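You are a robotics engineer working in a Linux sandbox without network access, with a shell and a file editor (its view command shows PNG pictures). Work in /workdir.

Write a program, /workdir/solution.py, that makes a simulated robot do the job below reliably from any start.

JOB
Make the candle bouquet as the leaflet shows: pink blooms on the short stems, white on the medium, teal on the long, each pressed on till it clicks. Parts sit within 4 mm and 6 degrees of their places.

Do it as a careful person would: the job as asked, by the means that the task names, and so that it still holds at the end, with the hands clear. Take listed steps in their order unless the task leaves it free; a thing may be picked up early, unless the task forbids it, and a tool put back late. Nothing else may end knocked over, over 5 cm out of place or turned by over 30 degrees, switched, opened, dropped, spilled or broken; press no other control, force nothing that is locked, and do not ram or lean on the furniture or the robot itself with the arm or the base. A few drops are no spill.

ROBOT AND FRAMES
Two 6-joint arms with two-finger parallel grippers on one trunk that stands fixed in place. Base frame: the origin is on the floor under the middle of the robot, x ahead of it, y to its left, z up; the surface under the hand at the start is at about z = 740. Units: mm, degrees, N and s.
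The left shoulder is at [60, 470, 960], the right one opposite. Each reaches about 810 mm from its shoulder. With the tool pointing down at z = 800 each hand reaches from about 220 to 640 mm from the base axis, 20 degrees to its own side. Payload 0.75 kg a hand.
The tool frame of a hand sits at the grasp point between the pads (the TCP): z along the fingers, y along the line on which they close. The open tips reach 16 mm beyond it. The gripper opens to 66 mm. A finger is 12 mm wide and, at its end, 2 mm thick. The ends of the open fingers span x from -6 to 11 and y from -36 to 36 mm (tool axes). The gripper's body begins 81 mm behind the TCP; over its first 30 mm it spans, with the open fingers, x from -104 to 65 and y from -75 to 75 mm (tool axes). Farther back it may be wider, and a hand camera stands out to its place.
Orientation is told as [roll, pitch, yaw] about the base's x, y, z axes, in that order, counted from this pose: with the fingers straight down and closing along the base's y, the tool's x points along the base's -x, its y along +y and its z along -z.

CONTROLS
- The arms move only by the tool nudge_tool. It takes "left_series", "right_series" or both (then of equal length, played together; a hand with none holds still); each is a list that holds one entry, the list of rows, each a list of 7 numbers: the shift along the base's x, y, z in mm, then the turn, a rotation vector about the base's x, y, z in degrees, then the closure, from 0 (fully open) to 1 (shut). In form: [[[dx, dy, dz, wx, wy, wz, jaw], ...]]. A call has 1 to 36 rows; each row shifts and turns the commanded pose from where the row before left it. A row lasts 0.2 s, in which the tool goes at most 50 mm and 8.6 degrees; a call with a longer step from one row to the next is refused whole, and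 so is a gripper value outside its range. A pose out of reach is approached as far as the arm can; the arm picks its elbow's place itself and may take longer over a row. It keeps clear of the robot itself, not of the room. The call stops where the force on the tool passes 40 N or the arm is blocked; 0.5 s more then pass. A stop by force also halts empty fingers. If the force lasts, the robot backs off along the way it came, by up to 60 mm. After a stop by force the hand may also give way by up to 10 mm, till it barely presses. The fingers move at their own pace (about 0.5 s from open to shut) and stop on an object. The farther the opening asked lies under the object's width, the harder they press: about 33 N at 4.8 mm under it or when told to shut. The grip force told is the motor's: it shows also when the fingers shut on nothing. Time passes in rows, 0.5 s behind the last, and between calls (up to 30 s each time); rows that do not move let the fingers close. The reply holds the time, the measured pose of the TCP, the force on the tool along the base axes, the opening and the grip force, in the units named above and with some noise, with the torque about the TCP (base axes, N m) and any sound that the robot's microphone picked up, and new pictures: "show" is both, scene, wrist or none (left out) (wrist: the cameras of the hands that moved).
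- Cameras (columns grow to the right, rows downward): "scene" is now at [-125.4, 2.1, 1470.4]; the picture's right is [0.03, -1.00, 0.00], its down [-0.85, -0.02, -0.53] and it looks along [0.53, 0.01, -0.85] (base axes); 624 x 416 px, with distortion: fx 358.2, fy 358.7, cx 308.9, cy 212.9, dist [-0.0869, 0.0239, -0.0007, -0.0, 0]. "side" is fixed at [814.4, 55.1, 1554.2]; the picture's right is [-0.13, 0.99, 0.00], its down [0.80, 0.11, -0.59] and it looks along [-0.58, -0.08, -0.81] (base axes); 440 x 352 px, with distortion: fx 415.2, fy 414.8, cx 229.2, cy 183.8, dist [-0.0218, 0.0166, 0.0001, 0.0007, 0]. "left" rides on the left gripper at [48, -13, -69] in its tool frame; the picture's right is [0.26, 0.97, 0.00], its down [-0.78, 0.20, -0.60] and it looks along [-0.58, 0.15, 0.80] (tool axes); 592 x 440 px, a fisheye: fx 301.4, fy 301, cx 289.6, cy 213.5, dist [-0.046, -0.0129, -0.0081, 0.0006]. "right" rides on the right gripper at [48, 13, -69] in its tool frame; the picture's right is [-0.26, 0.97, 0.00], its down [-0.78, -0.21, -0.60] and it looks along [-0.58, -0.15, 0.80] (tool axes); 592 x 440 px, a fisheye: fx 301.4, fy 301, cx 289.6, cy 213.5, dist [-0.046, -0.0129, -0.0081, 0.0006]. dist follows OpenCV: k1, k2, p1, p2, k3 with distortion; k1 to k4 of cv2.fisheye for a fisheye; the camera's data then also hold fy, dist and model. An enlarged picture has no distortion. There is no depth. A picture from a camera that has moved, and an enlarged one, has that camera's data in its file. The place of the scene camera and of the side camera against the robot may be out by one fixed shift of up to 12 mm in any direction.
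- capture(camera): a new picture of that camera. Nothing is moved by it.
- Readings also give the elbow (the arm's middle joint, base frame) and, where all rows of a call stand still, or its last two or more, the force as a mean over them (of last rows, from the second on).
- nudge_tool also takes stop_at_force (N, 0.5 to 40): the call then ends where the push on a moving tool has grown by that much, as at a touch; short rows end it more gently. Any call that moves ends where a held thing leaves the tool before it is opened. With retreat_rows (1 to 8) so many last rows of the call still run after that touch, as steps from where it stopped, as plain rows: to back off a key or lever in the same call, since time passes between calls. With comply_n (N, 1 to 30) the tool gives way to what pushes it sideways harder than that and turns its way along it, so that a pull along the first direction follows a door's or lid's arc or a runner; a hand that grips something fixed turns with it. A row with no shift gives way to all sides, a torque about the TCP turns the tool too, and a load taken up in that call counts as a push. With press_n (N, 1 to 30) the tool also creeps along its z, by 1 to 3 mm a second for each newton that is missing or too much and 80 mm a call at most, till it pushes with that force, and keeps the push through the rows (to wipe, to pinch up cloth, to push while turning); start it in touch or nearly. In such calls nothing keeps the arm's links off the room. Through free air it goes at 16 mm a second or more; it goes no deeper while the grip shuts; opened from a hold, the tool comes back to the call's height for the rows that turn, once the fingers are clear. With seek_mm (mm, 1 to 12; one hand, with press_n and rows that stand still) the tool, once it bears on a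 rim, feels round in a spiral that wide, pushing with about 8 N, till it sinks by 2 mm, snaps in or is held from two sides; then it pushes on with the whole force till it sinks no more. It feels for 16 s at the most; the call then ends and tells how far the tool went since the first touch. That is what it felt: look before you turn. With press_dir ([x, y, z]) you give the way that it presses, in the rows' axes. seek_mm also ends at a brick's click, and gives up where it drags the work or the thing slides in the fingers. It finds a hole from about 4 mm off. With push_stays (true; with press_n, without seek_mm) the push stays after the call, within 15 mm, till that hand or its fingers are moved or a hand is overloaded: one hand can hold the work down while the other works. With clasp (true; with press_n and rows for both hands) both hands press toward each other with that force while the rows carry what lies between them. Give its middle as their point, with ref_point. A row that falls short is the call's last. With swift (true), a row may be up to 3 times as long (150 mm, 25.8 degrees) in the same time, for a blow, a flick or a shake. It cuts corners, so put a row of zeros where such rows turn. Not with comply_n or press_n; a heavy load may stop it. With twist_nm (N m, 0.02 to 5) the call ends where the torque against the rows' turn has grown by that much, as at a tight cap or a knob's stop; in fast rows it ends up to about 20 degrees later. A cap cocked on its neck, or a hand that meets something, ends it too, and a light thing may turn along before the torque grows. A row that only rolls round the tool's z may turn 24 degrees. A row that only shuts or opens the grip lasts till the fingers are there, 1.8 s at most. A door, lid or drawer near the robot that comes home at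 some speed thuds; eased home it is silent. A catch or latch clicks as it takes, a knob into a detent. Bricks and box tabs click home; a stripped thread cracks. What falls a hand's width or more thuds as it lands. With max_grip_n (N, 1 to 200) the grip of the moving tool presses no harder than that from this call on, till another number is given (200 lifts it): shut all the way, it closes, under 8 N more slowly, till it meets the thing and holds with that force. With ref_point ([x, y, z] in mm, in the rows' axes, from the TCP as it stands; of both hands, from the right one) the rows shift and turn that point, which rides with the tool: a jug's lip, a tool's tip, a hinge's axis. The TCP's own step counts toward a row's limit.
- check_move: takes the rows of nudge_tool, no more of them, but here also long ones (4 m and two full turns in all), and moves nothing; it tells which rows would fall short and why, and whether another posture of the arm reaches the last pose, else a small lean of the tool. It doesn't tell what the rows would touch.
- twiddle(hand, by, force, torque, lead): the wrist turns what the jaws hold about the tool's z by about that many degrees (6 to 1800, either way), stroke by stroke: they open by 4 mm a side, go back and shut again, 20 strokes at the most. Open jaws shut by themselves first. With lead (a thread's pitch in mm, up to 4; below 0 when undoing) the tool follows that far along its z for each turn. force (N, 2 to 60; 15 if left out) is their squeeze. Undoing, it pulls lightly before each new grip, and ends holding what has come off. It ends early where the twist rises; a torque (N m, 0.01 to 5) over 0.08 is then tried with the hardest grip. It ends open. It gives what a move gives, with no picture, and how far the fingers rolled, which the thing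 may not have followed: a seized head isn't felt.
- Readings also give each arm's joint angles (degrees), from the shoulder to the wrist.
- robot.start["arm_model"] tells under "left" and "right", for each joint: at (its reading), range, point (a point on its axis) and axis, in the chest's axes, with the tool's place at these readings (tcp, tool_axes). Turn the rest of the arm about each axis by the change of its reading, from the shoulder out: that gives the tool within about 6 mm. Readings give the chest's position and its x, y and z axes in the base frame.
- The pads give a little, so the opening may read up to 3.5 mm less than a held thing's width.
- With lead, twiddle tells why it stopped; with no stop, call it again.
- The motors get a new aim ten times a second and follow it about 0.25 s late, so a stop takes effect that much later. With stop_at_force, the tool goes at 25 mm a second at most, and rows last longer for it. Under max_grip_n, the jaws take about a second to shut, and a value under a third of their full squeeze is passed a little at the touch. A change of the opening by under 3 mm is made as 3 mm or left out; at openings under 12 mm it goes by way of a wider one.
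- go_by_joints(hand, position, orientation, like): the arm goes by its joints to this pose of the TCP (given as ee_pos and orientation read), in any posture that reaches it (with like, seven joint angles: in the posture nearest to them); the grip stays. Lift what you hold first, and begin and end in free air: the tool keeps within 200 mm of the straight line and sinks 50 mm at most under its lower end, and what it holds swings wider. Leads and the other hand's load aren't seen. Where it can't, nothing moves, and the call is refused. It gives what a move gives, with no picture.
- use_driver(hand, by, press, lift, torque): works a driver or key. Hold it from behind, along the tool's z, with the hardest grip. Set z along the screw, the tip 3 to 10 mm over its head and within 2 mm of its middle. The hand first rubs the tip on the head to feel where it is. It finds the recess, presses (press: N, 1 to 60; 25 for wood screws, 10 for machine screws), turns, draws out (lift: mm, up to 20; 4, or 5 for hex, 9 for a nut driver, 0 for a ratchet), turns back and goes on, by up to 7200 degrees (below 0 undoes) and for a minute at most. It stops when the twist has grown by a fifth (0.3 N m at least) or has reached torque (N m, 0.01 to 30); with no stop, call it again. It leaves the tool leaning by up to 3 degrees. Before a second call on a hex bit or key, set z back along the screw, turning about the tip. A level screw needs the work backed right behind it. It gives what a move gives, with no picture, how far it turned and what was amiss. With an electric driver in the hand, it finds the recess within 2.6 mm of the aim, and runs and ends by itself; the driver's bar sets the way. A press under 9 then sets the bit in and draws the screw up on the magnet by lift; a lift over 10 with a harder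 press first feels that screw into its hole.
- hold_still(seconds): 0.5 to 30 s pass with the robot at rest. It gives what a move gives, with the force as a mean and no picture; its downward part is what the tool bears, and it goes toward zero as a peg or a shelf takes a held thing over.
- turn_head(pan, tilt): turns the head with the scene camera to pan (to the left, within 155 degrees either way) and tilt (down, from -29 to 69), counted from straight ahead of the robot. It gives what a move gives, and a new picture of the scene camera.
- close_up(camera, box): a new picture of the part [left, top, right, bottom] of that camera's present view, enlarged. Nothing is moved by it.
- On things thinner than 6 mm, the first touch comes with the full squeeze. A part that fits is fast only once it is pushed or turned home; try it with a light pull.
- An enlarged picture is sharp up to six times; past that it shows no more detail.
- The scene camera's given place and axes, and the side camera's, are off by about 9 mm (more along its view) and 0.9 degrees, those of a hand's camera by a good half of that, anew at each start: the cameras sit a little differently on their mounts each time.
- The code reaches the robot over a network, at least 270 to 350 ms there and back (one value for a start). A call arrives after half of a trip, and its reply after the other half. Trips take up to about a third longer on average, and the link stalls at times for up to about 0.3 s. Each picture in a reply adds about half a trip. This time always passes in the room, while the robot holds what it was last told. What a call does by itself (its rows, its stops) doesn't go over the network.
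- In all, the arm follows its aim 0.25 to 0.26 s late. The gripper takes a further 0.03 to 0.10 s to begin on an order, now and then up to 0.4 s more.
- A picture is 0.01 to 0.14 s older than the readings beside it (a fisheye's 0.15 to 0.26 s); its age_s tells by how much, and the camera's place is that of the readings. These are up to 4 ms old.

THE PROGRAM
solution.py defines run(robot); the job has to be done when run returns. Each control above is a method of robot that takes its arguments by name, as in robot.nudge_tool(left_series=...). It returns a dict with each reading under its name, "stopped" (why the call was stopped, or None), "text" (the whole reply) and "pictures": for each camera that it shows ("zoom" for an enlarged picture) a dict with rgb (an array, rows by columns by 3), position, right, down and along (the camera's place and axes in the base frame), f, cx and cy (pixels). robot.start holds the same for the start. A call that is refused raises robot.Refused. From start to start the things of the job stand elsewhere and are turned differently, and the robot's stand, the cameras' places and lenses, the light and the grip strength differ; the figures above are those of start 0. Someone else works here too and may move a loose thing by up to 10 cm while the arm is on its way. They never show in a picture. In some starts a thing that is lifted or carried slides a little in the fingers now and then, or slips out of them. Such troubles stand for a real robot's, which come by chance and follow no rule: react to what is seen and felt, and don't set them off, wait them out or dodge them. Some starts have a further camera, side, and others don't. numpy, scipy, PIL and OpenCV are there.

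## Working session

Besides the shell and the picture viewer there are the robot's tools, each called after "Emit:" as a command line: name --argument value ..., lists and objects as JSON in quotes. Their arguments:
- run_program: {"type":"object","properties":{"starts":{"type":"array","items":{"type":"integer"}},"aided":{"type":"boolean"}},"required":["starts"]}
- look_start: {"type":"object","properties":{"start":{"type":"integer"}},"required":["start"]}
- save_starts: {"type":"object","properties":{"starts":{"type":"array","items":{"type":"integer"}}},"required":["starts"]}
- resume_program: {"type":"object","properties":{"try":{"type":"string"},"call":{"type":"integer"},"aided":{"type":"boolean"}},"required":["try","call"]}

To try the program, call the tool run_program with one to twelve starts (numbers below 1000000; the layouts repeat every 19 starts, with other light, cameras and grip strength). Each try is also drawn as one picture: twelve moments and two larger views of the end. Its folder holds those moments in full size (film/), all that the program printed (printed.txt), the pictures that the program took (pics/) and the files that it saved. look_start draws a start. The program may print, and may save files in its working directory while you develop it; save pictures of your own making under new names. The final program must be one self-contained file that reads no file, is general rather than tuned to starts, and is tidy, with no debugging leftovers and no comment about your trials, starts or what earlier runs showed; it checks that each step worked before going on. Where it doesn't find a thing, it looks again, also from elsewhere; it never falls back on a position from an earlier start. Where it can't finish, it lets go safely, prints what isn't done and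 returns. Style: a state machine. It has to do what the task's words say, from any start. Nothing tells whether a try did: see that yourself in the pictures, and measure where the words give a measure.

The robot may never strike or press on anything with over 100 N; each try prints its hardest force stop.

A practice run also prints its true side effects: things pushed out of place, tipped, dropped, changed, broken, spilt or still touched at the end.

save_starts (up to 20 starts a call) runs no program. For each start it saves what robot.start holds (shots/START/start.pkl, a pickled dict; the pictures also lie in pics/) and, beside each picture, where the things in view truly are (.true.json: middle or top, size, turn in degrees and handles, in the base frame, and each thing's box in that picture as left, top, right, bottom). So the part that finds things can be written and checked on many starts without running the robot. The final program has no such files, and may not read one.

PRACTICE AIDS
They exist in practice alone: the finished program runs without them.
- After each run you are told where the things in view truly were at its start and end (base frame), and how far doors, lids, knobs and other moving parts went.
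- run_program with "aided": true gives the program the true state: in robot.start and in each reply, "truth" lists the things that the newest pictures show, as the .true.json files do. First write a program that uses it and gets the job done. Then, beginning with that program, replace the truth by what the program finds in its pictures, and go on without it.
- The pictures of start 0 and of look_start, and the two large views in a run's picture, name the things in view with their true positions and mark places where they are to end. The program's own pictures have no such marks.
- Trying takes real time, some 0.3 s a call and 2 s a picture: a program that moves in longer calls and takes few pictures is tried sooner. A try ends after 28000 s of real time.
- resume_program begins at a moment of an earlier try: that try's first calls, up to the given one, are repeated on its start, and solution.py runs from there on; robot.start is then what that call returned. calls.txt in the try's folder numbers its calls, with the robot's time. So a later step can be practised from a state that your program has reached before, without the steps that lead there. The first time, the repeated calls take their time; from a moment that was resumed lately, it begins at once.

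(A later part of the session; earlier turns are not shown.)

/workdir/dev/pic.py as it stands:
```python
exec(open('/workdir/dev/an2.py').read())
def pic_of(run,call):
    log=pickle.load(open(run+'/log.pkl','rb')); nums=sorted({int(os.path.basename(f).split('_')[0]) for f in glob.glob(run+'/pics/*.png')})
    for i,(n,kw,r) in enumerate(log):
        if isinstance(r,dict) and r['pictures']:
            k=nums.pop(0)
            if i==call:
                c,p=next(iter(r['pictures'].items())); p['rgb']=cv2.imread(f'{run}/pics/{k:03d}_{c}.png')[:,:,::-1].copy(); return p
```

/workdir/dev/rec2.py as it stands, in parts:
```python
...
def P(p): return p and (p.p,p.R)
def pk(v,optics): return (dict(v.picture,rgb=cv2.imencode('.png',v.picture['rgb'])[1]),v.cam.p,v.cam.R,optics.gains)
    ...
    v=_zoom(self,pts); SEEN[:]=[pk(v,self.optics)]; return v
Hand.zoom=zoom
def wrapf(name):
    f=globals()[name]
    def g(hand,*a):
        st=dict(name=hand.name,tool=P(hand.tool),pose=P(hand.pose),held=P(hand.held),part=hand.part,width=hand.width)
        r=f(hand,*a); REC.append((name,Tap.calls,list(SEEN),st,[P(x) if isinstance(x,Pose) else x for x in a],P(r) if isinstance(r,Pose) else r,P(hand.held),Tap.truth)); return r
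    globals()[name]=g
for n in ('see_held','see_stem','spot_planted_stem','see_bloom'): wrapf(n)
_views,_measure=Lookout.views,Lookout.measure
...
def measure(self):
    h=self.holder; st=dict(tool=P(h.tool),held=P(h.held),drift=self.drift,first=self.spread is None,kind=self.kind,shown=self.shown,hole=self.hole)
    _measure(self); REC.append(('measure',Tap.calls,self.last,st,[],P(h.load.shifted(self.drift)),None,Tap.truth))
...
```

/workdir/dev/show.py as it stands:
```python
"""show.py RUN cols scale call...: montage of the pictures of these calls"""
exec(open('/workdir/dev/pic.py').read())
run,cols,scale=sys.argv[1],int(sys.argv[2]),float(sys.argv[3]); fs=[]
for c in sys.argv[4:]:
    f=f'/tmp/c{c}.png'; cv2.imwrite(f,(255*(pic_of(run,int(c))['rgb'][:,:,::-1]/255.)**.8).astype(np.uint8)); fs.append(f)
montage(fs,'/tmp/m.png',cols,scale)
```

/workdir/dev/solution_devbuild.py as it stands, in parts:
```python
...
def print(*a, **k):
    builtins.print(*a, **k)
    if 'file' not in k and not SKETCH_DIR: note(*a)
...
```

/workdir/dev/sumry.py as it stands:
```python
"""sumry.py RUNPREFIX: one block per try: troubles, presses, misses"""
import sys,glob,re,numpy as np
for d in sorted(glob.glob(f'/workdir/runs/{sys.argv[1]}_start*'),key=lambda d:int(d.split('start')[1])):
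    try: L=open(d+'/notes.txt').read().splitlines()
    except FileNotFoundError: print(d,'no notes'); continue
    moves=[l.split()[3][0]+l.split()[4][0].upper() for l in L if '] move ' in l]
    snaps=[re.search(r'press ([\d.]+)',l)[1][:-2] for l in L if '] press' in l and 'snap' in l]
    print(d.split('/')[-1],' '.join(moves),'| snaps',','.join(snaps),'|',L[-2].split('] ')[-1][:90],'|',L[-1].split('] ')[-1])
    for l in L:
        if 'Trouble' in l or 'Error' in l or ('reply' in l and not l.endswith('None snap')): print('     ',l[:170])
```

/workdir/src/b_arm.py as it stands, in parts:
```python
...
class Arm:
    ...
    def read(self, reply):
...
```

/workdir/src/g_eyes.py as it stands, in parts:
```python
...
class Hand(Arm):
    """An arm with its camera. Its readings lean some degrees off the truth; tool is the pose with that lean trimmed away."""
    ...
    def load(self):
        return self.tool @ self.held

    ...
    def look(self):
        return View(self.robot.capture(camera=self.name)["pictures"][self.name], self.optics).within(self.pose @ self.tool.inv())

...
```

Emit:
run_program --starts '[0,12,15,16,17,18]' --aided true

```text
start 0: the program ran to its end; ended at 731 s after 416 calls; force stops 0; side effects: none; picture: runs/021_start0/film.png
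truly, at the start (base frame, mm): planter block middle [455.0, 44.0, 770.0], turned 79.0 degrees; short stem middle [310.0, 210.0, 792.0], turned -90.0 degrees; short stem middle [355.0, 210.0, 792.0], turned -90.0 degrees; medium stem middle [399.0, 210.0, 807.0], turned -90.0 degrees; medium stem middle [445.0, 211.0, 807.0], turned -90.0 degrees; long stem middle [492.0, 209.0, 822.0], turned -90.0 degrees; pink bloom candle middle [309.0, -139.0, 753.0], turned 49.0 degrees; pink bloom candle middle [421.0, -117.0, 753.0], turned -10.0 degrees; white bloom candle middle [251.0, 26.0, 753.0], turned 3.0 degrees; white bloom candle middle [506.0, -233.0, 753.0], turned -73.0 degrees; teal bloom candle middle [316.0, -26.0, 753.0], turned 175.0 degrees; bouquet leaflet middle [665.0, -26.0, 873.0], turned -91.0 degrees
truly, at the end (base frame, mm): planter block middle [455.0, 45.0, 770.0], turned 79.0 degrees; short stem middle [412.0, 16.0, 807.0], turned -96.0 degrees; short stem middle [496.0, 74.0, 807.0], turned -79.0 degrees; medium stem middle [426.0, 86.0, 822.0], turned -89.0 degrees; medium stem middle [482.0, 2.0, 822.0], turned -101.0 degrees; long stem middle [453.0, 44.0, 837.0], turned -92.0 degrees; pink bloom candle middle [495.0, 74.0, 858.0], turned 80.0 degrees; pink bloom candle middle [410.0, 16.0, 858.0], turned 35.0 degrees; white bloom candle middle [481.0, 2.0, 888.0], turned -62.0 degrees; white bloom candle middle [425.0, 85.0, 888.0], turned -9.0 degrees; teal bloom candle middle [452.0, 43.0, 918.0], turned 131.0 degrees
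The bouquet is finished.
cpu 64 calls 416 time 727.7

start 12: the program ran to its end; ended at 759 s after 423 calls; force stops 0; side effects: none; picture: runs/021_start12/film.png
truly, at the start (base frame, mm): planter block middle [403.0, 30.0, 770.0], turned -88.0 degrees; short stem middle [310.0, 260.0, 792.0], turned -90.0 degrees; short stem middle [355.0, 260.0, 792.0], turned -90.0 degrees; medium stem middle [399.0, 260.0, 807.0], turned -90.0 degrees; medium stem middle [446.0, 261.0, 807.0], turned -90.0 degrees; long stem middle [492.0, 259.0, 822.0], turned -90.0 degrees; pink bloom candle middle [284.0, -44.0, 753.0], turned -3.0 degrees; pink bloom candle middle [396.0, -155.0, 753.0], turned -100.0 degrees; white bloom candle middle [388.0, 163.0, 753.0], turned -133.0 degrees; white bloom candle middle [315.0, -117.0, 753.0], turned 177.0 degrees; teal bloom candle middle [513.0, -110.0, 753.0], turned 156.0 degrees; bouquet leaflet middle [685.0, 130.0, 873.0], turned -85.0 degrees
truly, at the end (base frame, mm): planter block middle [403.0, 31.0, 770.0], turned -87.0 degrees; short stem middle [368.0, -7.0, 807.0], turned -100.0 degrees; short stem middle [436.0, 69.0, 807.0], turned -84.0 degrees; medium stem middle [364.0, 65.0, 822.0], turned -113.0 degrees; medium stem middle [441.0, -3.0, 822.0], turned -102.0 degrees; long stem middle [401.0, 31.0, 837.0], turned -81.0 degrees; pink bloom candle middle [367.0, -8.0, 858.0], turned -67.0 degrees; pink bloom candle middle [435.0, 68.0, 858.0], turned -48.0 degrees; white bloom candle middle [362.0, 65.0, 888.0], turned 156.0 degrees; white bloom candle middle [443.0, -2.0, 888.0], turned 169.0 degrees; teal bloom candle middle [399.0, 31.0, 918.0], turned 140.0 degrees; silicone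 plug middle [500.0, -613.0, 753.0], turned -90.0 degrees
The bouquet is finished.
cpu 63 calls 423 time 755.1

start 15: the program ran to its end; ended at 721 s after 408 calls; force stops 0; side effects: none; picture: runs/021_start15/film.png
truly, at the start (base frame, mm): planter block middle [548.0, -65.0, 770.0], turned -24.0 degrees; short stem middle [410.0, 110.0, 792.0], turned -90.0 degrees; short stem middle [455.0, 110.0, 792.0], turned -90.0 degrees; medium stem middle [499.0, 111.0, 807.0], turned -90.0 degrees; medium stem middle [546.0, 112.0, 807.0], turned -90.0 degrees; long stem middle [592.0, 109.0, 822.0], turned -90.0 degrees; pink bloom candle middle [370.0, -10.0, 753.0], turned 130.0 degrees; pink bloom candle middle [624.0, -223.0, 753.0], turned 173.0 degrees; white bloom candle middle [419.0, -126.0, 753.0], turned 102.0 degrees; white bloom candle middle [422.0, -251.0, 753.0], turned 105.0 degrees; teal bloom candle middle [508.0, -285.0, 753.0], turned -136.0 degrees
truly, at the end (base frame, mm): planter block middle [548.0, -65.0, 770.0], turned -24.0 degrees; short stem middle [595.0, -47.0, 807.0], turned -73.0 degrees; short stem middle [500.0, -84.0, 807.0], turned -59.0 degrees; medium stem middle [565.0, -113.0, 822.0], turned -107.0 degrees; medium stem middle [531.0, -18.0, 822.0], turned -87.0 degrees; long stem middle [547.0, -65.0, 837.0], turned -93.0 degrees; pink bloom candle middle [594.0, -48.0, 858.0], turned 156.0 degrees; pink bloom candle middle [500.0, -85.0, 858.0], turned -156.0 degrees; white bloom candle middle [563.0, -113.0, 888.0], turned 127.0 degrees; white bloom candle middle [533.0, -18.0, 888.0], turned 147.0 degrees; teal bloom candle middle [546.0, -65.0, 918.0], turned -82.0 degrees
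The bouquet is finished.
cpu 55 calls 408 time 717.0

start 16: the program ran to its end; ended at 859 s after 460 calls; force stops 3, the hardest at 55 N; side effects: none; picture: runs/021_start16/film.png
truly, at the start (base frame, mm): planter block middle [289.0, -103.0, 770.0], turned 77.0 degrees; short stem middle [310.0, 60.0, 792.0], turned -90.0 degrees; short stem middle [355.0, 60.0, 792.0], turned -90.0 degrees; medium stem middle [399.0, 60.0, 807.0], turned -90.0 degrees; medium stem middle [446.0, 61.0, 807.0], turned -90.0 degrees; long stem middle [492.0, 59.0, 822.0], turned -90.0 degrees; pink bloom candle middle [496.0, -289.0, 753.0], turned -94.0 degrees; pink bloom candle middle [486.0, -419.0, 753.0], turned 167.0 degrees; white bloom candle middle [352.0, -270.0, 753.0], turned 84.0 degrees; white bloom candle middle [306.0, -363.0, 753.0], turned -29.0 degrees; teal bloom candle middle [438.0, -9.0, 753.0], turned 131.0 degrees; bouquet leaflet middle [675.0, -87.0, 873.0], turned -100.0 degrees
truly, at the end (base frame, mm): planter block middle [289.0, -103.0, 770.0], turned 77.0 degrees; short stem middle [331.0, -76.0, 807.0], turned -122.0 degrees; short stem middle [246.0, -130.0, 807.0], turned 27.0 degrees; medium stem middle [261.0, -59.0, 822.0], turned -141.0 degrees; medium stem middle [314.0, -147.0, 822.0], turned -63.0 degrees; long stem middle [290.0, -103.0, 837.0], turned -109.0 degrees; pink bloom candle middle [330.0, -76.0, 858.0], turned 6.0 degrees; pink bloom candle middle [246.0, -132.0, 858.0], turned -139.0 degrees; white bloom candle middle [313.0, -148.0, 888.0], turned 102.0 degrees; white bloom candle middle [259.0, -58.0, 888.0], turned -18.0 degrees; teal bloom candle middle [292.0, -104.0, 918.0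], turned 107.0 degrees
Trouble: the right arm's move ended early: stopped in row 6 (right hand): the force on the tool passed its limit at 50 N (the readings are from after the stop); the commanded pose is now the measured one
Trouble: the left arm's move ended early: stopped in row 6 (left hand): the force on the tool passed its limit at 40 N (the readings are from after the stop); the commanded pose is now the measured one
Trouble: the right arm's move ended early: stopped in row 7 (right hand): the force on the tool passed its limit at 55 N (the readings are from after the stop); the commanded pose is now the measured one
The bouquet is finished.
cpu 98 calls 460 time 855.5

start 17: the program ran to its end; ended at 731 s after 424 calls; force stops 0; side effects: none; picture: runs/021_start17/film.png
truly, at the start (base frame, mm): planter block middle [420.0, -9.0, 770.0], turned 6.0 degrees; short stem middle [360.0, 210.0, 792.0], turned -90.0 degrees; short stem middle [405.0, 210.0, 792.0], turned -90.0 degrees; medium stem middle [449.0, 210.0, 807.0], turned -90.0 degrees; medium stem middle [496.0, 211.0, 807.0], turned -90.0 degrees; long stem middle [542.0, 209.0, 822.0], turned -90.0 degrees; pink bloom candle middle [562.0, 33.0, 753.0], turned 26.0 degrees; pink bloom candle middle [593.0, -271.0, 753.0], turned 91.0 degrees; white bloom candle middle [311.0, 140.0, 753.0], turned 2.0 degrees; white bloom candle middle [366.0, -158.0, 753.0], turned -121.0 degrees; teal bloom candle middle [403.0, -255.0, 753.0], turned -170.0 degrees; bouquet leaflet middle [757.0, 62.0, 873.0], turned -80.0 degrees
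truly, at the end (base frame, mm): planter block middle [419.0, -9.0, 770.0], turned 6.0 degrees; short stem middle [451.0, 31.0, 807.0], turned -136.0 degrees; short stem middle [388.0, -48.0, 807.0], turned -167.0 degrees; medium stem middle [380.0, 24.0, 822.0], turned -100.0 degrees; medium stem middle [458.0, -41.0, 822.0], turned -96.0 degrees; long stem middle [418.0, -8.0, 837.0], turned -78.0 degrees; pink bloom candle middle [449.0, 30.0, 858.0], turned 28.0 degrees; pink bloom candle middle [389.0, -47.0, 858.0], turned 132.0 degrees; white bloom candle middle [457.0, -42.0, 888.0], turned -8.0 degrees; white bloom candle middle [380.0, 26.0, 888.0], turned -64.0 degrees; teal bloom candle middle [417.0, -8.0, 918.0], turned -127.0 degrees
The bouquet is finished.
cpu 59 calls 424 time 727.6

start 18: the program ran to its end; ended at 807 s after 447 calls; force stops 0; side effects: none; picture: runs/021_start18/film.png
truly, at the start (base frame, mm): planter block middle [449.0, 43.0, 770.0], turned 159.0 degrees; short stem middle [310.0, 160.0, 792.0], turned -90.0 degrees; short stem middle [355.0, 160.0, 792.0], turned -90.0 degrees; medium stem middle [399.0, 160.0, 807.0], turned -90.0 degrees; medium stem middle [445.0, 161.0, 807.0], turned -90.0 degrees; long stem middle [492.0, 159.0, 822.0], turned -90.0 degrees; pink bloom candle middle [271.0, 49.0, 753.0], turned 70.0 degrees; pink bloom candle middle [439.0, -317.0, 753.0], turned 119.0 degrees; white bloom candle middle [268.0, -51.0, 753.0], turned -11.0 degrees; white bloom candle middle [292.0, -250.0, 753.0], turned 85.0 degrees; teal bloom candle middle [321.0, -149.0, 753.0], turned 96.0 degrees; bouquet leaflet middle [655.0, 5.0, 873.0], turned -89.0 degrees
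truly, at the end (base frame, mm): planter block middle [449.0, 43.0, 770.0], turned 159.0 degrees; short stem middle [470.0, -4.0, 807.0], turned -65.0 degrees; short stem middle [428.0, 88.0, 807.0], turned -63.0 degrees; medium stem middle [404.0, 22.0, 822.0], turned -165.0 degrees; medium stem middle [494.0, 64.0, 822.0], turned -74.0 degrees; long stem middle [449.0, 41.0, 837.0], turned -98.0 degrees; pink bloom candle middle [469.0, -5.0, 858.0], turned 22.0 degrees; pink bloom candle middle [427.0, 87.0, 858.0], turned -174.0 degrees; white bloom candle middle [492.0, 64.0, 888.0], turned 45.0 degrees; white bloom candle middle [405.0, 23.0, 888.0], turned 3.0 degrees; teal bloom candle middle [448.0, 39.0, 918.0], turned 111.0 degrees
Trouble: the short part isn't where it was seen
Trouble: the white part isn't seen ahead of the fingers
Trouble: the right arm's move ended early: out of reach
The bouquet is finished.
cpu 75 calls 447 time 803.4
```

```bash
cd /workdir && python3 dev/sumry.py 021; cat dev/final.py; python3 - <<'E'
import glob,pickle,numpy as np
D=[]
for d in sorted(glob.glob('/workdir/runs/0[12][1345]_start*')):
    try: L=pickle.load(open(d+'/log.pkl','rb'))
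    except Exception: continue
    T=[r['truth'] for n,k,r in L if isinstance(r,dict) and r.get('truth')]
    if not T: continue
    t={x['name']:x for x in T[-1]}
    if 'teal bloom candle' in t and 'planter block' in t and t['teal bloom candle']['centre'][2]>900:
        o=np.subtract(t['teal bloom candle']['centre'],t['planter block']['centre'])[:2]
        D.append(np.hypot(*o)); print(d[-11:],o,round(D[-1],1),round((np.degrees(np.arctan2(o[1],o[0]))-t['planter block']['yaw'])%90),t['teal bloom candle']['tilt'],end=' | ')
print(np.mean(D),np.std(D))
E
grep -n -B14 Trouble runs/021_start16/notes.txt | grep -v -E "planter \[|errors" | cut -c1-170
```

```text
021_start0 sL sL pL pR mL mL wR wR lL tR | snaps 16,19,16,16,19 | The bouquet is finished. | cpu 64 calls 416 time 727.7
021_start12 sL sL pR pR mL mL wL wL lL tR | snaps 19,13,19,16,16 | The bouquet is finished. | cpu 63 calls 423 time 755.1
021_start15 sR sR pR pR mR mL wR wR lL tR | snaps 19,16,19,19,19 | The bouquet is finished. | cpu 55 calls 408 time 717.0
021_start16 sR sL sR pR pR mR mL mR wR wR lL tR | snaps 19,16,13,19,16 | The bouquet is finished. | cpu 98 calls 460 time 855.5
      [29 81s]    reply nudge_tool stopped in row 6 (right hand): the force on the tool passed its limit at 50 N (the readings are from after the stop); the commanded pose is n
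      [29 81s] Trouble: the right arm's move ended early: stopped in row 6 (right hand): the force on the tool passed its limit at 50 N (the readings are from after the stop); 
      [48 134s]    reply nudge_tool stopped in row 6 (left hand): the force on the tool passed its limit at 40 N (the readings are from after the stop); the commanded pose is n
      [48 134s] Trouble: the left arm's move ended early: stopped in row 6 (left hand): the force on the tool passed its limit at 40 N (the readings are from after the stop); t
      [196 423s]    reply nudge_tool stopped in row 7 (right hand): the force on the tool passed its limit at 55 N (the readings are from after the stop); the commanded pose is
      [196 423s] Trouble: the right arm's move ended early: stopped in row 7 (right hand): the force on the tool passed its limit at 55 N (the readings are from after the stop)
021_start17 sL sL pR pL mL mL wR wR lL tR | snaps 19,13,22,16,16 | The bouquet is finished. | cpu 59 calls 424 time 727.6
021_start18 sR sL sR pR pR mL mL wL wR wR wR lL tL | snaps 16,16,16,19,19 | The bouquet is finished. | cpu 75 calls 447 time 803.4
      [68 148s] Trouble: the short part isn't where it was seen
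      [308 570s] Trouble: the white part isn't seen ahead of the fingers
      [321 597s] Trouble: the right arm's move ended early: out of reach
import sys,glob,pickle,numpy as np
def report(T):
    b=[t for t in T if t['name'].startswith('planter')][0]; c=np.array(b['centre'][:2]); a=np.radians(b['yaw']); R=np.array([[np.cos(a),-np.sin(a)],[np.sin(a),np.cos(a)]])
    H=c+np.array([[0,0],[36,36],[-36,36],[-36,-36],[36,-36]])@R.T; out=[]
    for t in T:
        if 'stem' in t['name'] or 'bloom' in t['name']:
            d=np.array(t['centre'][:2])-H; d=d[np.linalg.norm(d,axis=1).argmin()]
            out.append(f"{t['name'][:2]} ({d[0]:.1f},{d[1]:.1f}) z{t['centre'][2]:.0f} t{t.get('tilt','')}")
    return ' | '.join(out)
if __name__=='__main__':
  for d in sorted(glob.glob(f'/workdir/runs/{sys.argv[1]}_start*')):
    log=pickle.load(open(d+'/log.pkl','rb')); T=[r['truth'] for n,k,r in log if isinstance(r,dict) and r.get('truth')]
    print(d.split('/')[-1],report(max(T[-4:],key=len)))
10-[19 40s] mount right [-2.53  0.78  0.41  0.21  0.15 -0.31] 95 0.74
12-[20 40s] offset right [-19.51   0.19  -6.77] [-25.09   1.11  -0.  ] [-1.62 -2.41  0.43] [1.   1.   1.01]
13-[21 48s] == SURVEY
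17-[25 48s] == PLAN
18-[25 48s] move short right ('slot', 0) 2 35.0 40.12 152.34 1.35
19-[25 48s] == FETCH
20-[28 78s] rack shift [32. 12. 15.] 1.02
21-[28 78s] stem [13.56  9.21 -2.85  2.08 -1.9   0.01] 101 1.0 [3.05 1.98 0.55 1.09 1.68 1.  ]
22-[28 78s] station 1 seen [348.93  79.65 752.41] planned [306.91  62.32 745.  ] miss [ 60.65  36.7  -35.09   2.91  -1.55  -0.28] trim [-1.35  0.38  0.16]
23-[29 81s]    reply nudge_tool stopped in row 6 (right hand): the force on the tool passed its limit at 50 N (the readings are from after the stop); the commanded pose i
24:[29 81s] Trouble: the right arm's move ended early: stopped in row 6 (right hand): the force on the tool passed its limit at 50 N (the readings are from after the stop
--
31-[37 92s] move short left ('slot', 0) 4 45.0 -83.8 -88.97 1.94
32-[37 92s] == FETCH
33-[40 122s] rack shift [30. -2. -5.] 1.0
34-[40 122s] stem [ 2.43 -5.17 -2.09  1.23 -0.84  0.  ] 65 0.61 [1.34 3.75 1.09 2.5  0.9  1.  ]
35-[40 122s] station 1 seen [337.48  52.42 738.66] planned [306.91  62.32 745.  ] miss [ 32.17 -34.74 -53.44   1.33  -1.37   0.51] trim [-3.76  0.83 -0.08]
36-[42 125s] stem [-0.1   9.09  2.51 -0.32 -1.34 -0.02] 59 0.57 [0.29 2.   0.27 1.78 0.24 1.  ]
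37-[42 125s] stem [ 0.45  5.    0.25 -0.91 -1.34 -0.01] 75 0.93 [0.2  1.28 0.09 1.24 0.19 1.  ]
38-[42 125s] station 2 seen [329.68  63.37 755.94] planned [306.91  62.32 745.  ] miss [ -4.32 -15.63   4.64  -1.03  -1.49  -0.24] trim [-2.9   1.85 -0.99]
39-[44 127s] stem [-0.48 -0.99  0.13 -3.02 -0.25  0.  ] 112 0.97 [0.16 0.64 0.04 0.37 0.12 1.  ]
40-[44 127s] station 2 seen [328.95  65.49 756.1 ] planned [306.91  62.32 745.  ] miss [ 0.05  2.19  1.1  -3.1  -0.12  0.07] trim [-2.92  4.88 -1.01]
41-[46 129s] stem [ 0.18 -1.61 -0.03 -1.22 -0.51  0.  ] 97 0.98 [0.25 0.98 0.06 0.65 0.17 1.  ]
42-[46 129s] station 2 seen [330.69  65.62 756.66] planned [306.91  62.32 745.  ] miss [ 2.19  0.82 -0.34 -1.14 -0.24  0.02] trim [-2.65  6.14 -1.32]
43-[47 132s] width 5.9
44-[48 134s]    reply nudge_tool stopped in row 6 (left hand): the force on the tool passed its limit at 40 N (the readings are from after the stop); the commanded pose i
45:[48 134s] Trouble: the left arm's move ended early: stopped in row 6 (left hand): the force on the tool passed its limit at 40 N (the readings are from after the stop)
--
195-[182 392s] press 16.0 [-2.08  0.21 -1.48 -0.11  0.03  0.36] [-1.03 -1.02 18.14] snap
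196-[187 399s] bloom [ 0.33 -1.57  1.   -1.06 -0.43 -0.  ] 71 0.96 [0.25 0.7  0.38 0.5  0.52 1.  ]
197-[187 399s] seated [-1.84 -1.46  0.46]
198-[187 399s] == SURVEY
202-[192 406s] == PLAN
203-[192 406s] move medium right ('slot', 2) 3 35.0 47.47 82.48 0.18
204-[192 406s] == FETCH
205-[195 420s] rack shift [32. 14. 10.] 0.99
206-[195 420s] stem [12.89 13.97 -3.45  2.05  0.26  0.02] 140 1.0 [2.86 2.25 0.5  1.07 1.37 1.  ]
207-[195 420s] station 1 seen [442.96  82.23 749.63] planned [397.46  59.16 745.  ] miss [ 63.99  42.37 -33.87   3.02  -0.07  -0.49] trim [-2.65  1.31  1.43]
208-[196 423s]    reply nudge_tool stopped in row 7 (right hand): the force on the tool passed its limit at 55 N (the readings are from after the stop); the commanded pos
209:[196 423s] Trouble: the right arm's move ended early: stopped in row 7 (right hand): the force on the tool passed its limit at 55 N (the readings are from after the sTraceback (most recent call last):
  File "<stdin>", line 6, in <module>
ValueError: too many values to unpack (expected 3)
```

```bash
cd /workdir && sed -n 1,17p runs/021_start16/notes.txt | cut -c1-200; sed -n 46,75p runs/021_start16/notes.txt | grep -v "planter \["| cut -c1-170; grep -h "offset" runs/0{14,15,21}_start*/notes.txt | awk '{$1="";$2="";print}' | sed 's/\] \[[^]]*\] \[/] [/' | cut -c1-60 | paste - - ; python3 dev/show.py runs/021_start16 3 0.7 28 40 46 195 50 51
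```

```text
[0 0s] == PREPARE
[6 8s] planter [  7.4   -0.93 -12.32   0.22  -0.49   0.8 ] 222 1.0
[8 8s] survey planter [ 307.1  -103.39] 75.8 rack [330.83  59.16] -1 leaflet (array([604., -79.]), -10) [('w', 320, -364), ('w', 368, -270), ('p', 512, -292), ('p', 500, -422), ('t', 458, -12)]
[9 8s]    errors [('pl', [18, 0]), ('lo', [20, -3]), ('wh', [14, -1]), ('wh', [16, 0]), ('pi', [16, -3]), ('pi', [14, -3]), ('te', [20, -3])]
[10 16s] empty 0.0
[13 23s] mount left [-2.98 -4.44 11.6  -0.04 -0.12  0.19] 73 0.57
[14 23s] planter [ 3.89 -2.59 -4.27 -1.99  4.47 -1.27] 170 0.98
[14 23s] offset left [-34.24  -2.83   7.91] [-23.26   1.91   0.  ] [-4.44  1.99  0.55] [0.96 1.   1.03]
[16 32s] empty 0.0
[19 40s] mount right [-2.53  0.78  0.41  0.21  0.15 -0.31] 95 0.74
[20 40s] planter [-0.57 -0.86  1.04 -0.46 -2.9  -0.6 ] 195 0.91
[20 40s] offset right [-19.51   0.19  -6.77] [-25.09   1.11  -0.  ] [-1.62 -2.41  0.43] [1.   1.   1.01]
[21 48s] == SURVEY
[22 48s] planter [ 0.02 -0.19 -0.14 -0.08  0.01 -0.03] 222 1.0
[24 48s] survey planter [ 282.95 -102.07] 75.8 rack [306.91  62.32] -2 leaflet (array([576., -72.]), -10) [('w', 296, -362), ('w', 344, -270), ('p', 476, -420), ('t', 434, -10), ('p', 488, -292)]
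[25 48s]    errors [('pl', [-6, 1]), ('lo', [-4, -3]), ('wh', [-10, 1]), ('wh', [-8, 0]), ('pi', [-10, -1]), ('te', [-4, -1]), ('pi', [-8, -3])]
[25 48s] == PLAN
[48 134s] == RECOVER
[50 136s] == SURVEY
[55 144s]    errors [('pl', [-6, 1]), ('lo', [-4, -3]), ('wh', [-10, 1]), ('pi', [-10, -1]), ('wh', [-8, 0]), ('te', [-4, -1]), ('pi', [-10, -3])]
[55 144s] == PLAN
[55 144s] == PLANT
[60 160s] stem [ 1.34  0.04 -1.28 -1.25 -3.47  0.01] 137 1.0 [0.11 0.12 0.19 0.3  0.29 1.  ]
[60 160s] drift [-22.31 -20.64 -25.43] share 1.0 trim [-5.    4.91  1.25]
[60 160s]    stem error [ 0.69 -0.49  0.31] tilt 5.12 5
[60 160s] miss 7.0 [-20.85 -19.11   0.5 ] 5.12
[65 167s] stem [ 0.82 -1.19 -1.35  0.79 -0.63 -0.  ] 127 0.93 [0.11 0.12 0.19 0.28 0.29 1.  ]
[65 167s] drift [-20.16 -19.66 -26.79] share 0.93 trim [-5.46  5.7   1.68]
[65 167s]    stem error [ 0.78 -0.52 -0.01] tilt 1.42 1
[65 167s] miss 7.0 [ 1.63  4.43 -4.  ] 1.42
[68 169s] stem [-0.01 -0.33  0.22  0.12  0.11 -0.  ] 125 0.92 [0.11 0.12 0.19 0.3  0.29 1.  ]
[68 169s] drift [-21.05 -20.12 -26.57] share 0.92 trim [-5.39  5.81  1.6 ]
[68 169s]    stem error [ 0.96 -1.47  0.01] tilt 0.27 1
[68 169s] miss 7.0 [-1.01 -0.55 -0.99] 0.27
[69 173s] sink -10.0 [-0.94 -0.72  0.61] [ 1.7 -0.8  2.7]
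[71 173s] stem [ 0.63  0.73  0.    0.09 -0.81 -0.  ] 83 0.99 [0.22 0.28 0.5  0.51 0.43 1.  ]
[72 177s] sink -34.0 [-0.44 -0.02  1.41] [ 0.5 -0.7  2.8]
  offset left [9.44 5.09 4.83] [-0.06 1.28 0.02] [0.96 1. 1.	  offset right [ 5.26 20.07 4.44] [ 1.5 1.25 -0.42] [0.94 1.
  offset left [ 2.51 -3.23 -0.59] [-3. -0.63 0.82] [0.94 1. 	  offset right [ 3.92 -3.57 4.13] [-0.87 0.87 0.27] [0.98 1.
  offset left [ 6.91 -2.94 -0.1 ] [ 1.29 0.12 -0.36] [0.94 1	  offset right [4.51 4.34 0.83] [ 0.19 -0.26 -0.05] [0.96 1.
  offset left [ 2.8 5.92 -0.58] [-2.2 -0.29 0.6 ] [0.96 1. 1	  offset right [ 0.57 5.19 -1.37] [-0.21 -0.9 0.04] [0.92 1.
  offset left [-8.86 10.6 5.82] [-0.98 1.87 0.31] [0.93 1. 1	  offset right [-9.88 17.97 0.97] [-0.5 -0.27 0.14] [1. 1. 1
  offset left [ 27.16 -20.64 4.96] [ 1.78 1.72 -0.48] [0.97 	  offset right [ 16.21 -14.57 -0.21] [-0.59 -0.41 0.16] [0.9
  offset left [19.14 -0.83 -0.7 ] [ 0.15 -1.32 -0.05] [0.95 	  offset right [ 20.13 -15.21 -5.57] [ 0.78 -2.86 -0.21] [0.
  offset left [ 10.67 -10.33 9.27] [ 2.43 2.35 -0.67] [0.94 	  offset right [ 5.63 -5.15 -11.76] [ 0.61 -3.5 -0.25] [0.95
  offset left [-6.96 14.09 -4.33] [ 0.76 -1.39 -0.2 ] [0.95 	  offset right [-4.79 22.44 4.77] [ 0.38 1.19 -0.1 ] [0.99 1
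  offset left [28.57 2.21 3.01] [ 2.14 0.45 -0.59] [0.99 1. 	  offset right [16.82 -2.22 -5.86] [-1.03 -2.13 0.27] [0.99 
  offset left [-13.23 19.15 -9.78] [-2.92 -3.52 0.74] [0.97 	  offset right [-1.99 22.79 5.29] [ 0.64 1.64 -0.22] [0.96 1
  offset left [-13.39 -23.17 7.78] [ 1.94 2.82 -0.24] [0.94 	  offset right [-15.16 -6.51 -3.87] [ 1.79 -1.41 -0.55] [0.9
  offset left [-8.29 -3.06 -1.71] [-3.2 -1.11 0.9 ] [0.92 1.	  offset right [ 3.06 -1.98 1.15] [-0.34 0.92 0.11] [0.96 1.
  offset left [-3. -2.5 0.18] [ 0.69 0.42 -0.2 ] [0.98 1. 1.	  offset right [-7.61 -4.65 -2.75] [ 0.09 -1.06 -0. ] [0.97 
  offset left [-3.88 23.39 -2.46] [-0.9 -1.25 0.22] [0.95 1.	  offset right [-2.54 29.17 -3.09] [-1.29 -0.87 0.36] [0.94 
  offset left [ 1.74 7.14 -1.41] [-2.02 -0.63 0.56] [0.96 1.	  offset right [-0.22 4.59 -2.64] [-0.08 -1.32 -0. ] [0.92 1
  offset left [ 11.49 -10.79 9.49] [ 2.28 2.43 -0.6 ] [0.94 	  offset right [ 5.87 -5.42 -12.16] [ 0.59 -3.61 -0.25] [0.9
  offset left [-5.06 14.98 -2.11] [-0.32 -0.49 0.13] [0.9 1.	  offset right [-6.64 14.45 -1.33] [ 1.24 -0.84 -0.37] [0.95
  offset left [-34.24 -2.83 7.91] [-4.44 1.99 0.55] [0.96 1.	  offset right [-19.51 0.19 -6.77] [-1.62 -2.41 0.43] [1. 1.
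  offset left [ 17.19 -12.97 3.73] [-0.14 0.18 0.05] [0.94 1	  offset right [21.49 -5.39 5.16] [-0.34 2.13 0.04] [0.91 1.
  offset left [ 19.01 -21.52 3.55] [ 0.33 0.72 -0.08] [0.95 	  offset right [ 16.53 -14.86 -5.21] [-3.65 -2.15 0.95] [0.9Traceback (most recent call last):
  File "/workdir/dev/show.py", line 5, in <module>
    f=f'/tmp/c{c}.png'; cv2.imwrite(f,(255*(pic_of(run,int(c))['rgb'][:,:,::-1]/255.)**.8).astype(np.uint8)); fs.append(f)
                                            ~~~~~~~~~~~~~~~~~~^^^^^^^
TypeError: 'NoneType' object is not subscriptable
```

View /tmp/m.png

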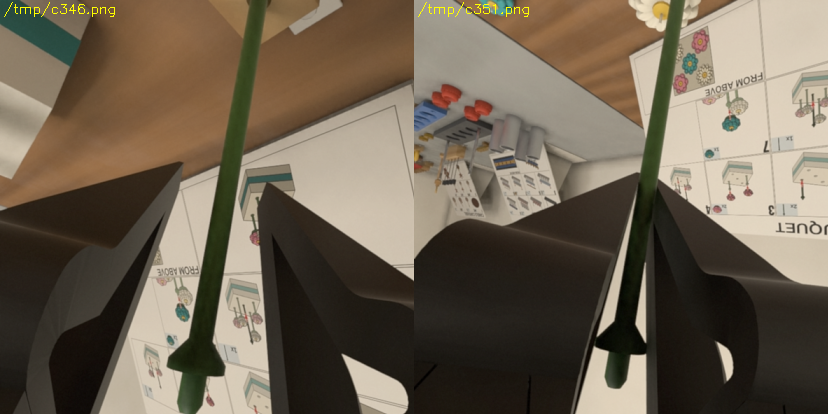

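```bash
cd /workdir && python3 dev/show.py runs/021_start16 3 0.7 28 40 46 195 42 13; python3 - <<'E'
import pickle,numpy as np
L=pickle.load(open('/workdir/runs/021_start16/log.pkl','rb'))
for i in list(range(27,31))+list(range(39,51))+list(range(57,61)):
    n,kw,r=L[i]
    if 'left_ee_pos' not in r: continue
    h='right' if i<35 else 'left'
    print(i,r[h+'_ee_pos'],r[h+'_orientation'],r[h+'_force'],r[h+'_grip_width'],[(t['centre'],t['tilt']) for t in r['truth'] if t['name'].startswith('short')])
E
```

```text
27 [268.4, 26.2, 861.5] [-2.9, -32.3, 41.4] [-1.3, -5.6, 2.0] 25.7 [([310.0, 60.0, 792.0], 0), ([355.0, 60.0, 792.0], 0)]
29 [306.1, 50.0, 838.7] [-3.5, -33.3, 42.4] [-2.2, -3.1, 7.3] 24.8 [([311.0, 62.0, 792.0], 4), ([355.0, 60.0, 792.0], 0)]
30 [305.8, 50.9, 838.9] [-3.5, -33.4, 42.6] [-0.8, 0.0, 0.7] 21.4 [([311.0, 62.0, 792.0], 4), ([355.0, 60.0, 792.0], 0)]
39 [302.5, 113.0, 866.1] [-5.9, -47.0, -82.8] [1.1, -1.0, 2.4] 26.1 [([311.0, 62.0, 792.0], 4), ([355.0, 60.0, 792.0], 0)]
41 [334.0, 79.0, 811.3] [-3.9, -45.7, -83.5] [-3.3, 3.8, 2.9] 26.1 [([311.0, 62.0, 792.0], 4), ([355.0, 60.0, 792.0], 0)]
43 [328.9, 63.3, 815.0] [-1.7, -46.8, -85.4] [-3.0, 3.5, 2.5] 26.1 [([311.0, 62.0, 792.0], 4), ([355.0, 60.0, 792.0], 0)]
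45 [328.5, 64.8, 817.0] [-1.5, -50.0, -85.5] [0.9, -2.0, 1.7] 26.1 [([311.0, 62.0, 792.0], 4), ([355.0, 60.0, 792.0], 0)]
47 [329.0, 65.5, 816.9] [-2.4, -50.2, -84.5] [-0.8, 0.9, 5.0] 5.9 [([311.0, 62.0, 792.0], 3), ([355.0, 60.0, 792.0], 0)]
48 [326.4, 68.2, 820.5] [-3.3, -46.2, -85.3] [1.5, -0.5, -0.4] 6.9 [([311.0, 62.0, 792.0], 3), ([355.0, 60.0, 792.0], 0)]
49 [327.1, 68.0, 820.8] [-3.6, -46.3, -84.9] [0.0, -1.0, 0.0] 6.9 [([311.0, 62.0, 793.0], 4), ([355.0, 60.0, 792.0], 0)]
50 [327.1, 68.0, 820.8] [-3.6, -46.3, -84.8] [1.3, -1.1, 0.5] 6.9 [([311.0, 62.0, 793.0], 4), ([355.0, 60.0, 792.0], 0)]
57 [325.3, -69.8, 892.9] [-3.7, -53.3, -89.0] [-4.8, 5.3, 1.5] 4.0 [([309.0, -92.0, 854.0], 5), ([355.0, 60.0, 792.0], 0)]
58 [325.3, -69.8, 892.9] [-3.7, -53.3, -89.0] [-3.9, 5.7, 2.7] 4.0 [([309.0, -92.0, 854.0], 5), ([355.0, 60.0, 792.0], 0)]
```

View /tmp/m.png

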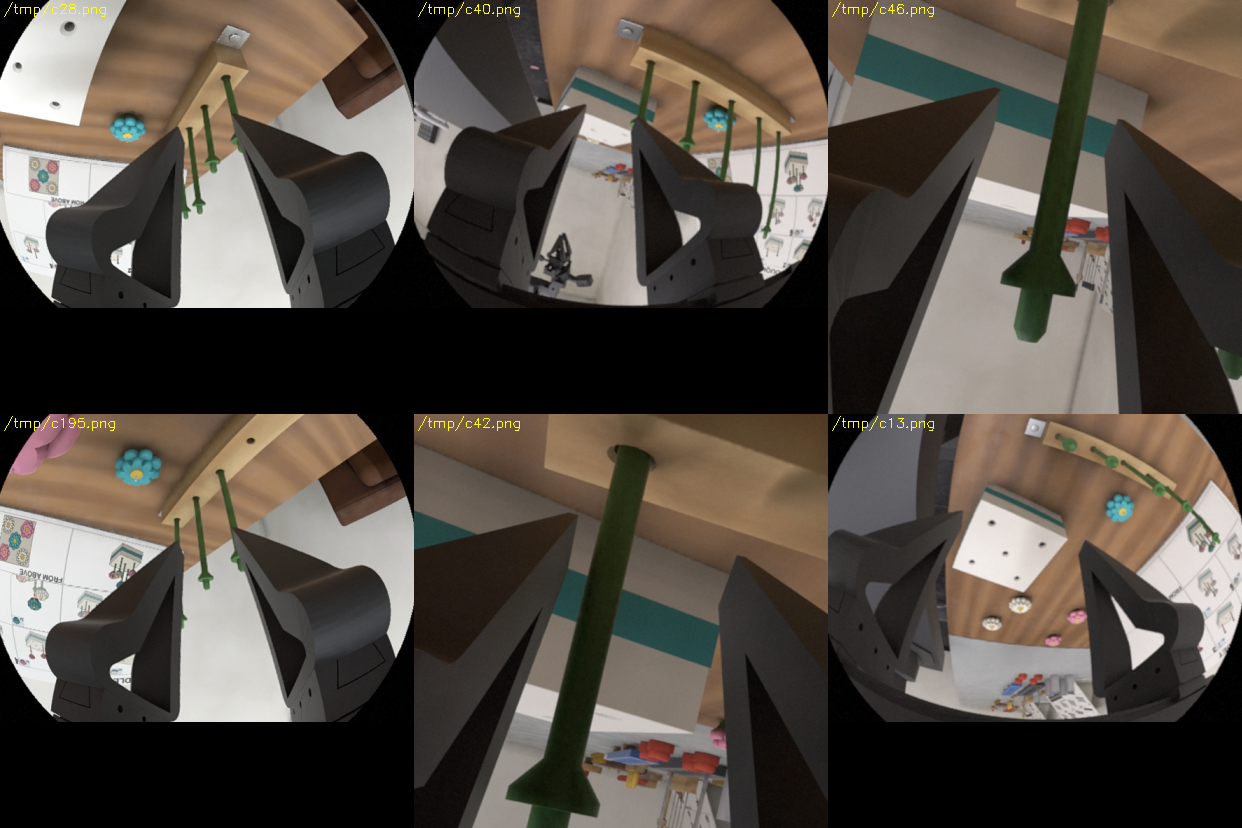

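```bash
cd /workdir && grep -B9 Trouble runs/021_start18/notes.txt | grep -v -E "planter \[" | cut -c1-190; python3 dev/show.py runs/021_start18 3 0.7 68 304 308; grep -B7 "Trouble" runs/015_start6/notes.txt | grep -E "errors|Trouble|bloom \[" | cut -c1-170; python3 - <<'E'
import pickle
L=pickle.load(open('/workdir/runs/021_start18/log.pkl','rb'))
for i in range(318,323):
    n,kw,r=L[i]
    if 'right_ee_pos' in r: print(i,r['right_ee_pos'],r['right_orientation'],r['right_joint angles'],[(k,r[k]) for k in r if 'reach' in k])
E
```

```text
[59 124s] == SURVEY
[65 135s]    errors [('pl', [0, 0]), ('lo', [-1, 2]), ('pi', [5, 1]), ('wh', [4, -2]), ('pi', [-1, -3]), ('wh', [0, -3]), ('te', [3, -1])]
[65 135s] == PLAN
[65 135s] move short left ('slot', 1) 1 30.0 -11.32 13.93 1.77
[65 135s] == FETCH
[68 148s] rack shift [-2. -4. 10.] 1.04
[68 148s] stem [ 0.07 -6.14 -0.05 -4.89  0.64 -0.01] 45 0.43 [4.34 0.51 1.29 0.37 2.41 1.  ]
[68 148s] Trouble: the short part isn't where it was seen
--
[298 549s] == SURVEY
[303 554s]    errors [('pl', [0, 0]), ('lo', [-1, 2]), ('wh', [4, -2]), ('te', [3, -1])]
[303 554s] == PLAN
[303 554s] move white right ('loose', 0) 2 35.0 77.73 55.05 0.82
[303 554s] == FETCH
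[306 567s] bloom [-1.26 -4.66  3.36 -0.45  1.41 -0.  ] 71 0.96 [0.38 1.04 0.68 0.7  0.74 1.  ]
[306 567s] station 1 seen [ 277.92 -243.34  740.27] planned [ 296. -252.  740.] miss [-11.28  27.36 -40.03  -0.46  -0.74  -0.75] trim [-4.69  0.07  1.71]
[308 570s] Trouble: the white part isn't seen ahead of the fingers
--
[316 582s]    errors [('pl', [0, 0]), ('lo', [-1, 2]), ('wh', [6, -4]), ('te', [3, -1])]
[316 582s] == PLAN
[316 582s] move white right ('loose', 0) 2 35.0 107.62 55.05 1.43
[316 582s] == FETCH
[318 592s] bloom [ 0.09 -3.09  2.32 -0.9   1.12 -0.  ] 71 0.96 [0.49 1.08 0.72 0.76 0.78 1.  ]
[318 592s] station 1 seen [ 238.88 -340.42  740.32] planned [ 260. -342.  740.] miss [-24.62  20.98 -42.48  -1.06  -0.97   0.21] trim [-4.69  0.07  1.71]
[320 594s] bloom [-0.74  1.96 -1.45 -1.06  1.54  0.  ] 67 0.89 [0.29 0.71 0.3  0.56 0.64 1.  ]
[320 594s] station 2 seen [ 243.27 -334.38  741.41] planned [ 260. -342.  740.] miss [  3.07   6.02 -24.59  -0.04   0.34   0.05] trim [-4.69  0.07  1.71]
[321 597s] Trouble: the right arm's move ended early: out of reach
[102 208s]    errors [('pl', [-5, -8]), ('lo', [-8, -8]), ('wh', [-7, -8]), ('pi', [-6, -9]), ('pi', [-7, -9]), ('wh', [-6, -8]), ('te', [-6, -9])]
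[105 225s] bloom [-1.17 -1.26  1.07  0.44  1.31 -0.  ] 72 0.96 [0.63 1.14 0.74 0.71 0.78 1.  ]
[105 225s] Trouble: the pink part isn't where it was seen
[149 304s]    errors [('pl', [-5, -8]), ('lo', [-8, -8]), ('wh', [-7, -8]), ('pi', [-6, -9]), ('te', [-6, -9]), ('wh', [-6, -8])]
[151 317s] bloom [-1.04 -1.2   1.22  0.93  1.03 -0.  ] 73 0.97 [0.63 1.14 0.73 0.75 0.74 1.  ]
[151 317s] Trouble: the pink part isn't where it was seen
[285 542s]    errors [('pl', [-5, -8]), ('lo', [-8, -8]), ('wh', [-7, -8]), ('te', [-6, -9]), ('wh', [-6, -8])]
[288 556s] bloom [-2.52  0.29  1.44 -1.31  0.2   0.  ] 70 0.95 [1.11 0.47 0.6  0.68 0.66 1.  ]
[288 556s] Trouble: the white part isn't where it was seen
[328 625s]    errors [('pl', [-5, -8]), ('lo', [-8, -8]), ('wh', [-7, -8]), ('te', [-6, -9])]
[330 635s] bloom [-2.94  1.36  2.3   0.41 -1.12 -0.  ] 71 0.96 [1.09 0.42 0.57 0.67 0.67 1.  ]
[330 635s] Trouble: the white part isn't where it was seen
319 [240.2, -340.4, 787.0] [-6.3, -34.9, 109.9] [4.4, 12.5, 0.0, 152.9, 66.5, 39.0, -165.4] []
321 [241.1, -338.4, 774.6] [-5.9, -35.0, 109.6] [5.0, 16.2, 0.0, 152.3, 70.4, 37.8, -169.5] [('right hand out of reach, approached as far as the arm can', "row 4 (row 4: the arm would meet the robot's body; short by 5.0 mm and 0.0 degrees)")]
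322 [241.1, -338.4, 774.6] [-5.9, -35.0, 109.6] [5.0, 16.2, 0.0, 152.3, 70.4, 37.8, -169.5] []Traceback (most recent call last):
  File "/workdir/dev/show.py", line 5, in <module>
    f=f'/tmp/c{c}.png'; cv2.imwrite(f,(255*(pic_of(run,int(c))['rgb'][:,:,::-1]/255.)**.8).astype(np.uint8)); fs.append(f)
                                            ~~~~~~~~~~~~~~~~~~^^^^^^^
TypeError: 'NoneType' object is not subscriptable
```

View /tmp/m.png

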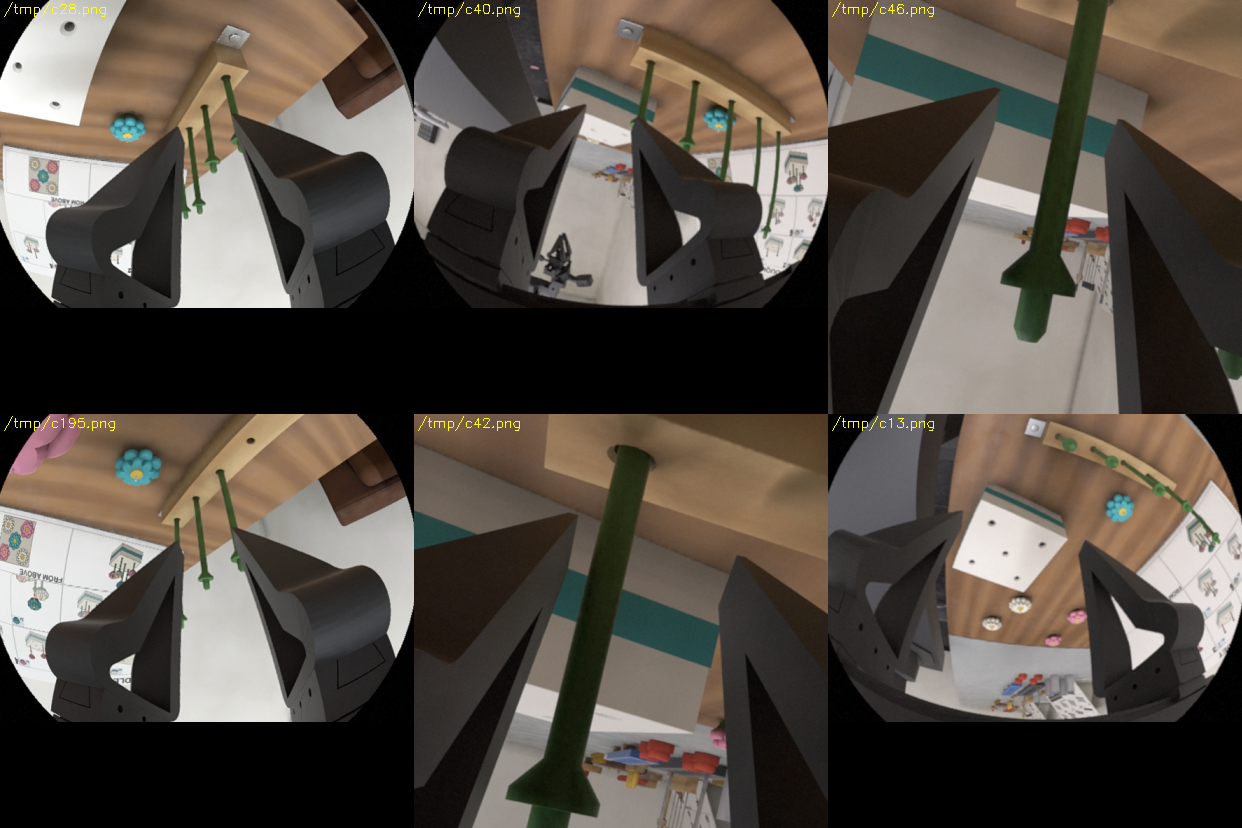

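```bash
cd /workdir && python3 - <<'E'
s=open('dev/show.py').read()
s=s.replace("for c in sys.argv[4:]:\n","if os.path.exists('/tmp/m.png'): os.remove('/tmp/m.png')\nfor c in sys.argv[4:]:\n    c=int(c)\n    while pic_of(run,c) is None: c-=1\n")
open('dev/show.py','w').write(s)
s=open('dev/rec2.py').read()
s=s.replace("Hand.zoom=zoom\n","Hand.zoom=zoom\n_look=Hand.look\ndef look(self):\n    v=_look(self); SEEN[:]=[pk(v,self.optics)]; return v\nHand.look=look\n")
s=s.replace("[P(x) if isinstance(x,Pose) else x for x in a]","[P(x) if isinstance(x,Pose) else (P(x.rack),dict(x.racked)) if isinstance(x,Table) else x for x in a]")
s=s.replace("for n in ('see_held','see_stem','spot_planted_stem','see_bloom'): wrapf(n)","for n in ('see_held','see_held_bloom','see_stem','spot_planted_stem','see_bloom','spot_racked_stem'):\n    if n in globals(): wrapf(n)")
s=s.replace("first=self.spread is None","first=not self.found if hasattr(self,'found') else self.spread is None")
open('dev/rec2.py','w').write(s)
E
python3 dev/show.py runs/021_start18 3 0.75 68 306 308; export OMP_NUM_THREADS=1 OPENBLAS_NUM_THREADS=1; (for s in 021_start16 021_start18 021_start0 021_start12 021_start15 021_start17 015_start6 015_start7 015_start1 015_start3 015_start4 015_start8 015_start9 015_start11; do echo $s; done | nohup xargs -P2 -I{} sh -c 'python3 dev/rec2.py runs/{} > /tmp/rec{}.txt 2>&1' >/dev/null 2>&1 &)
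```

```text
(no output)
```

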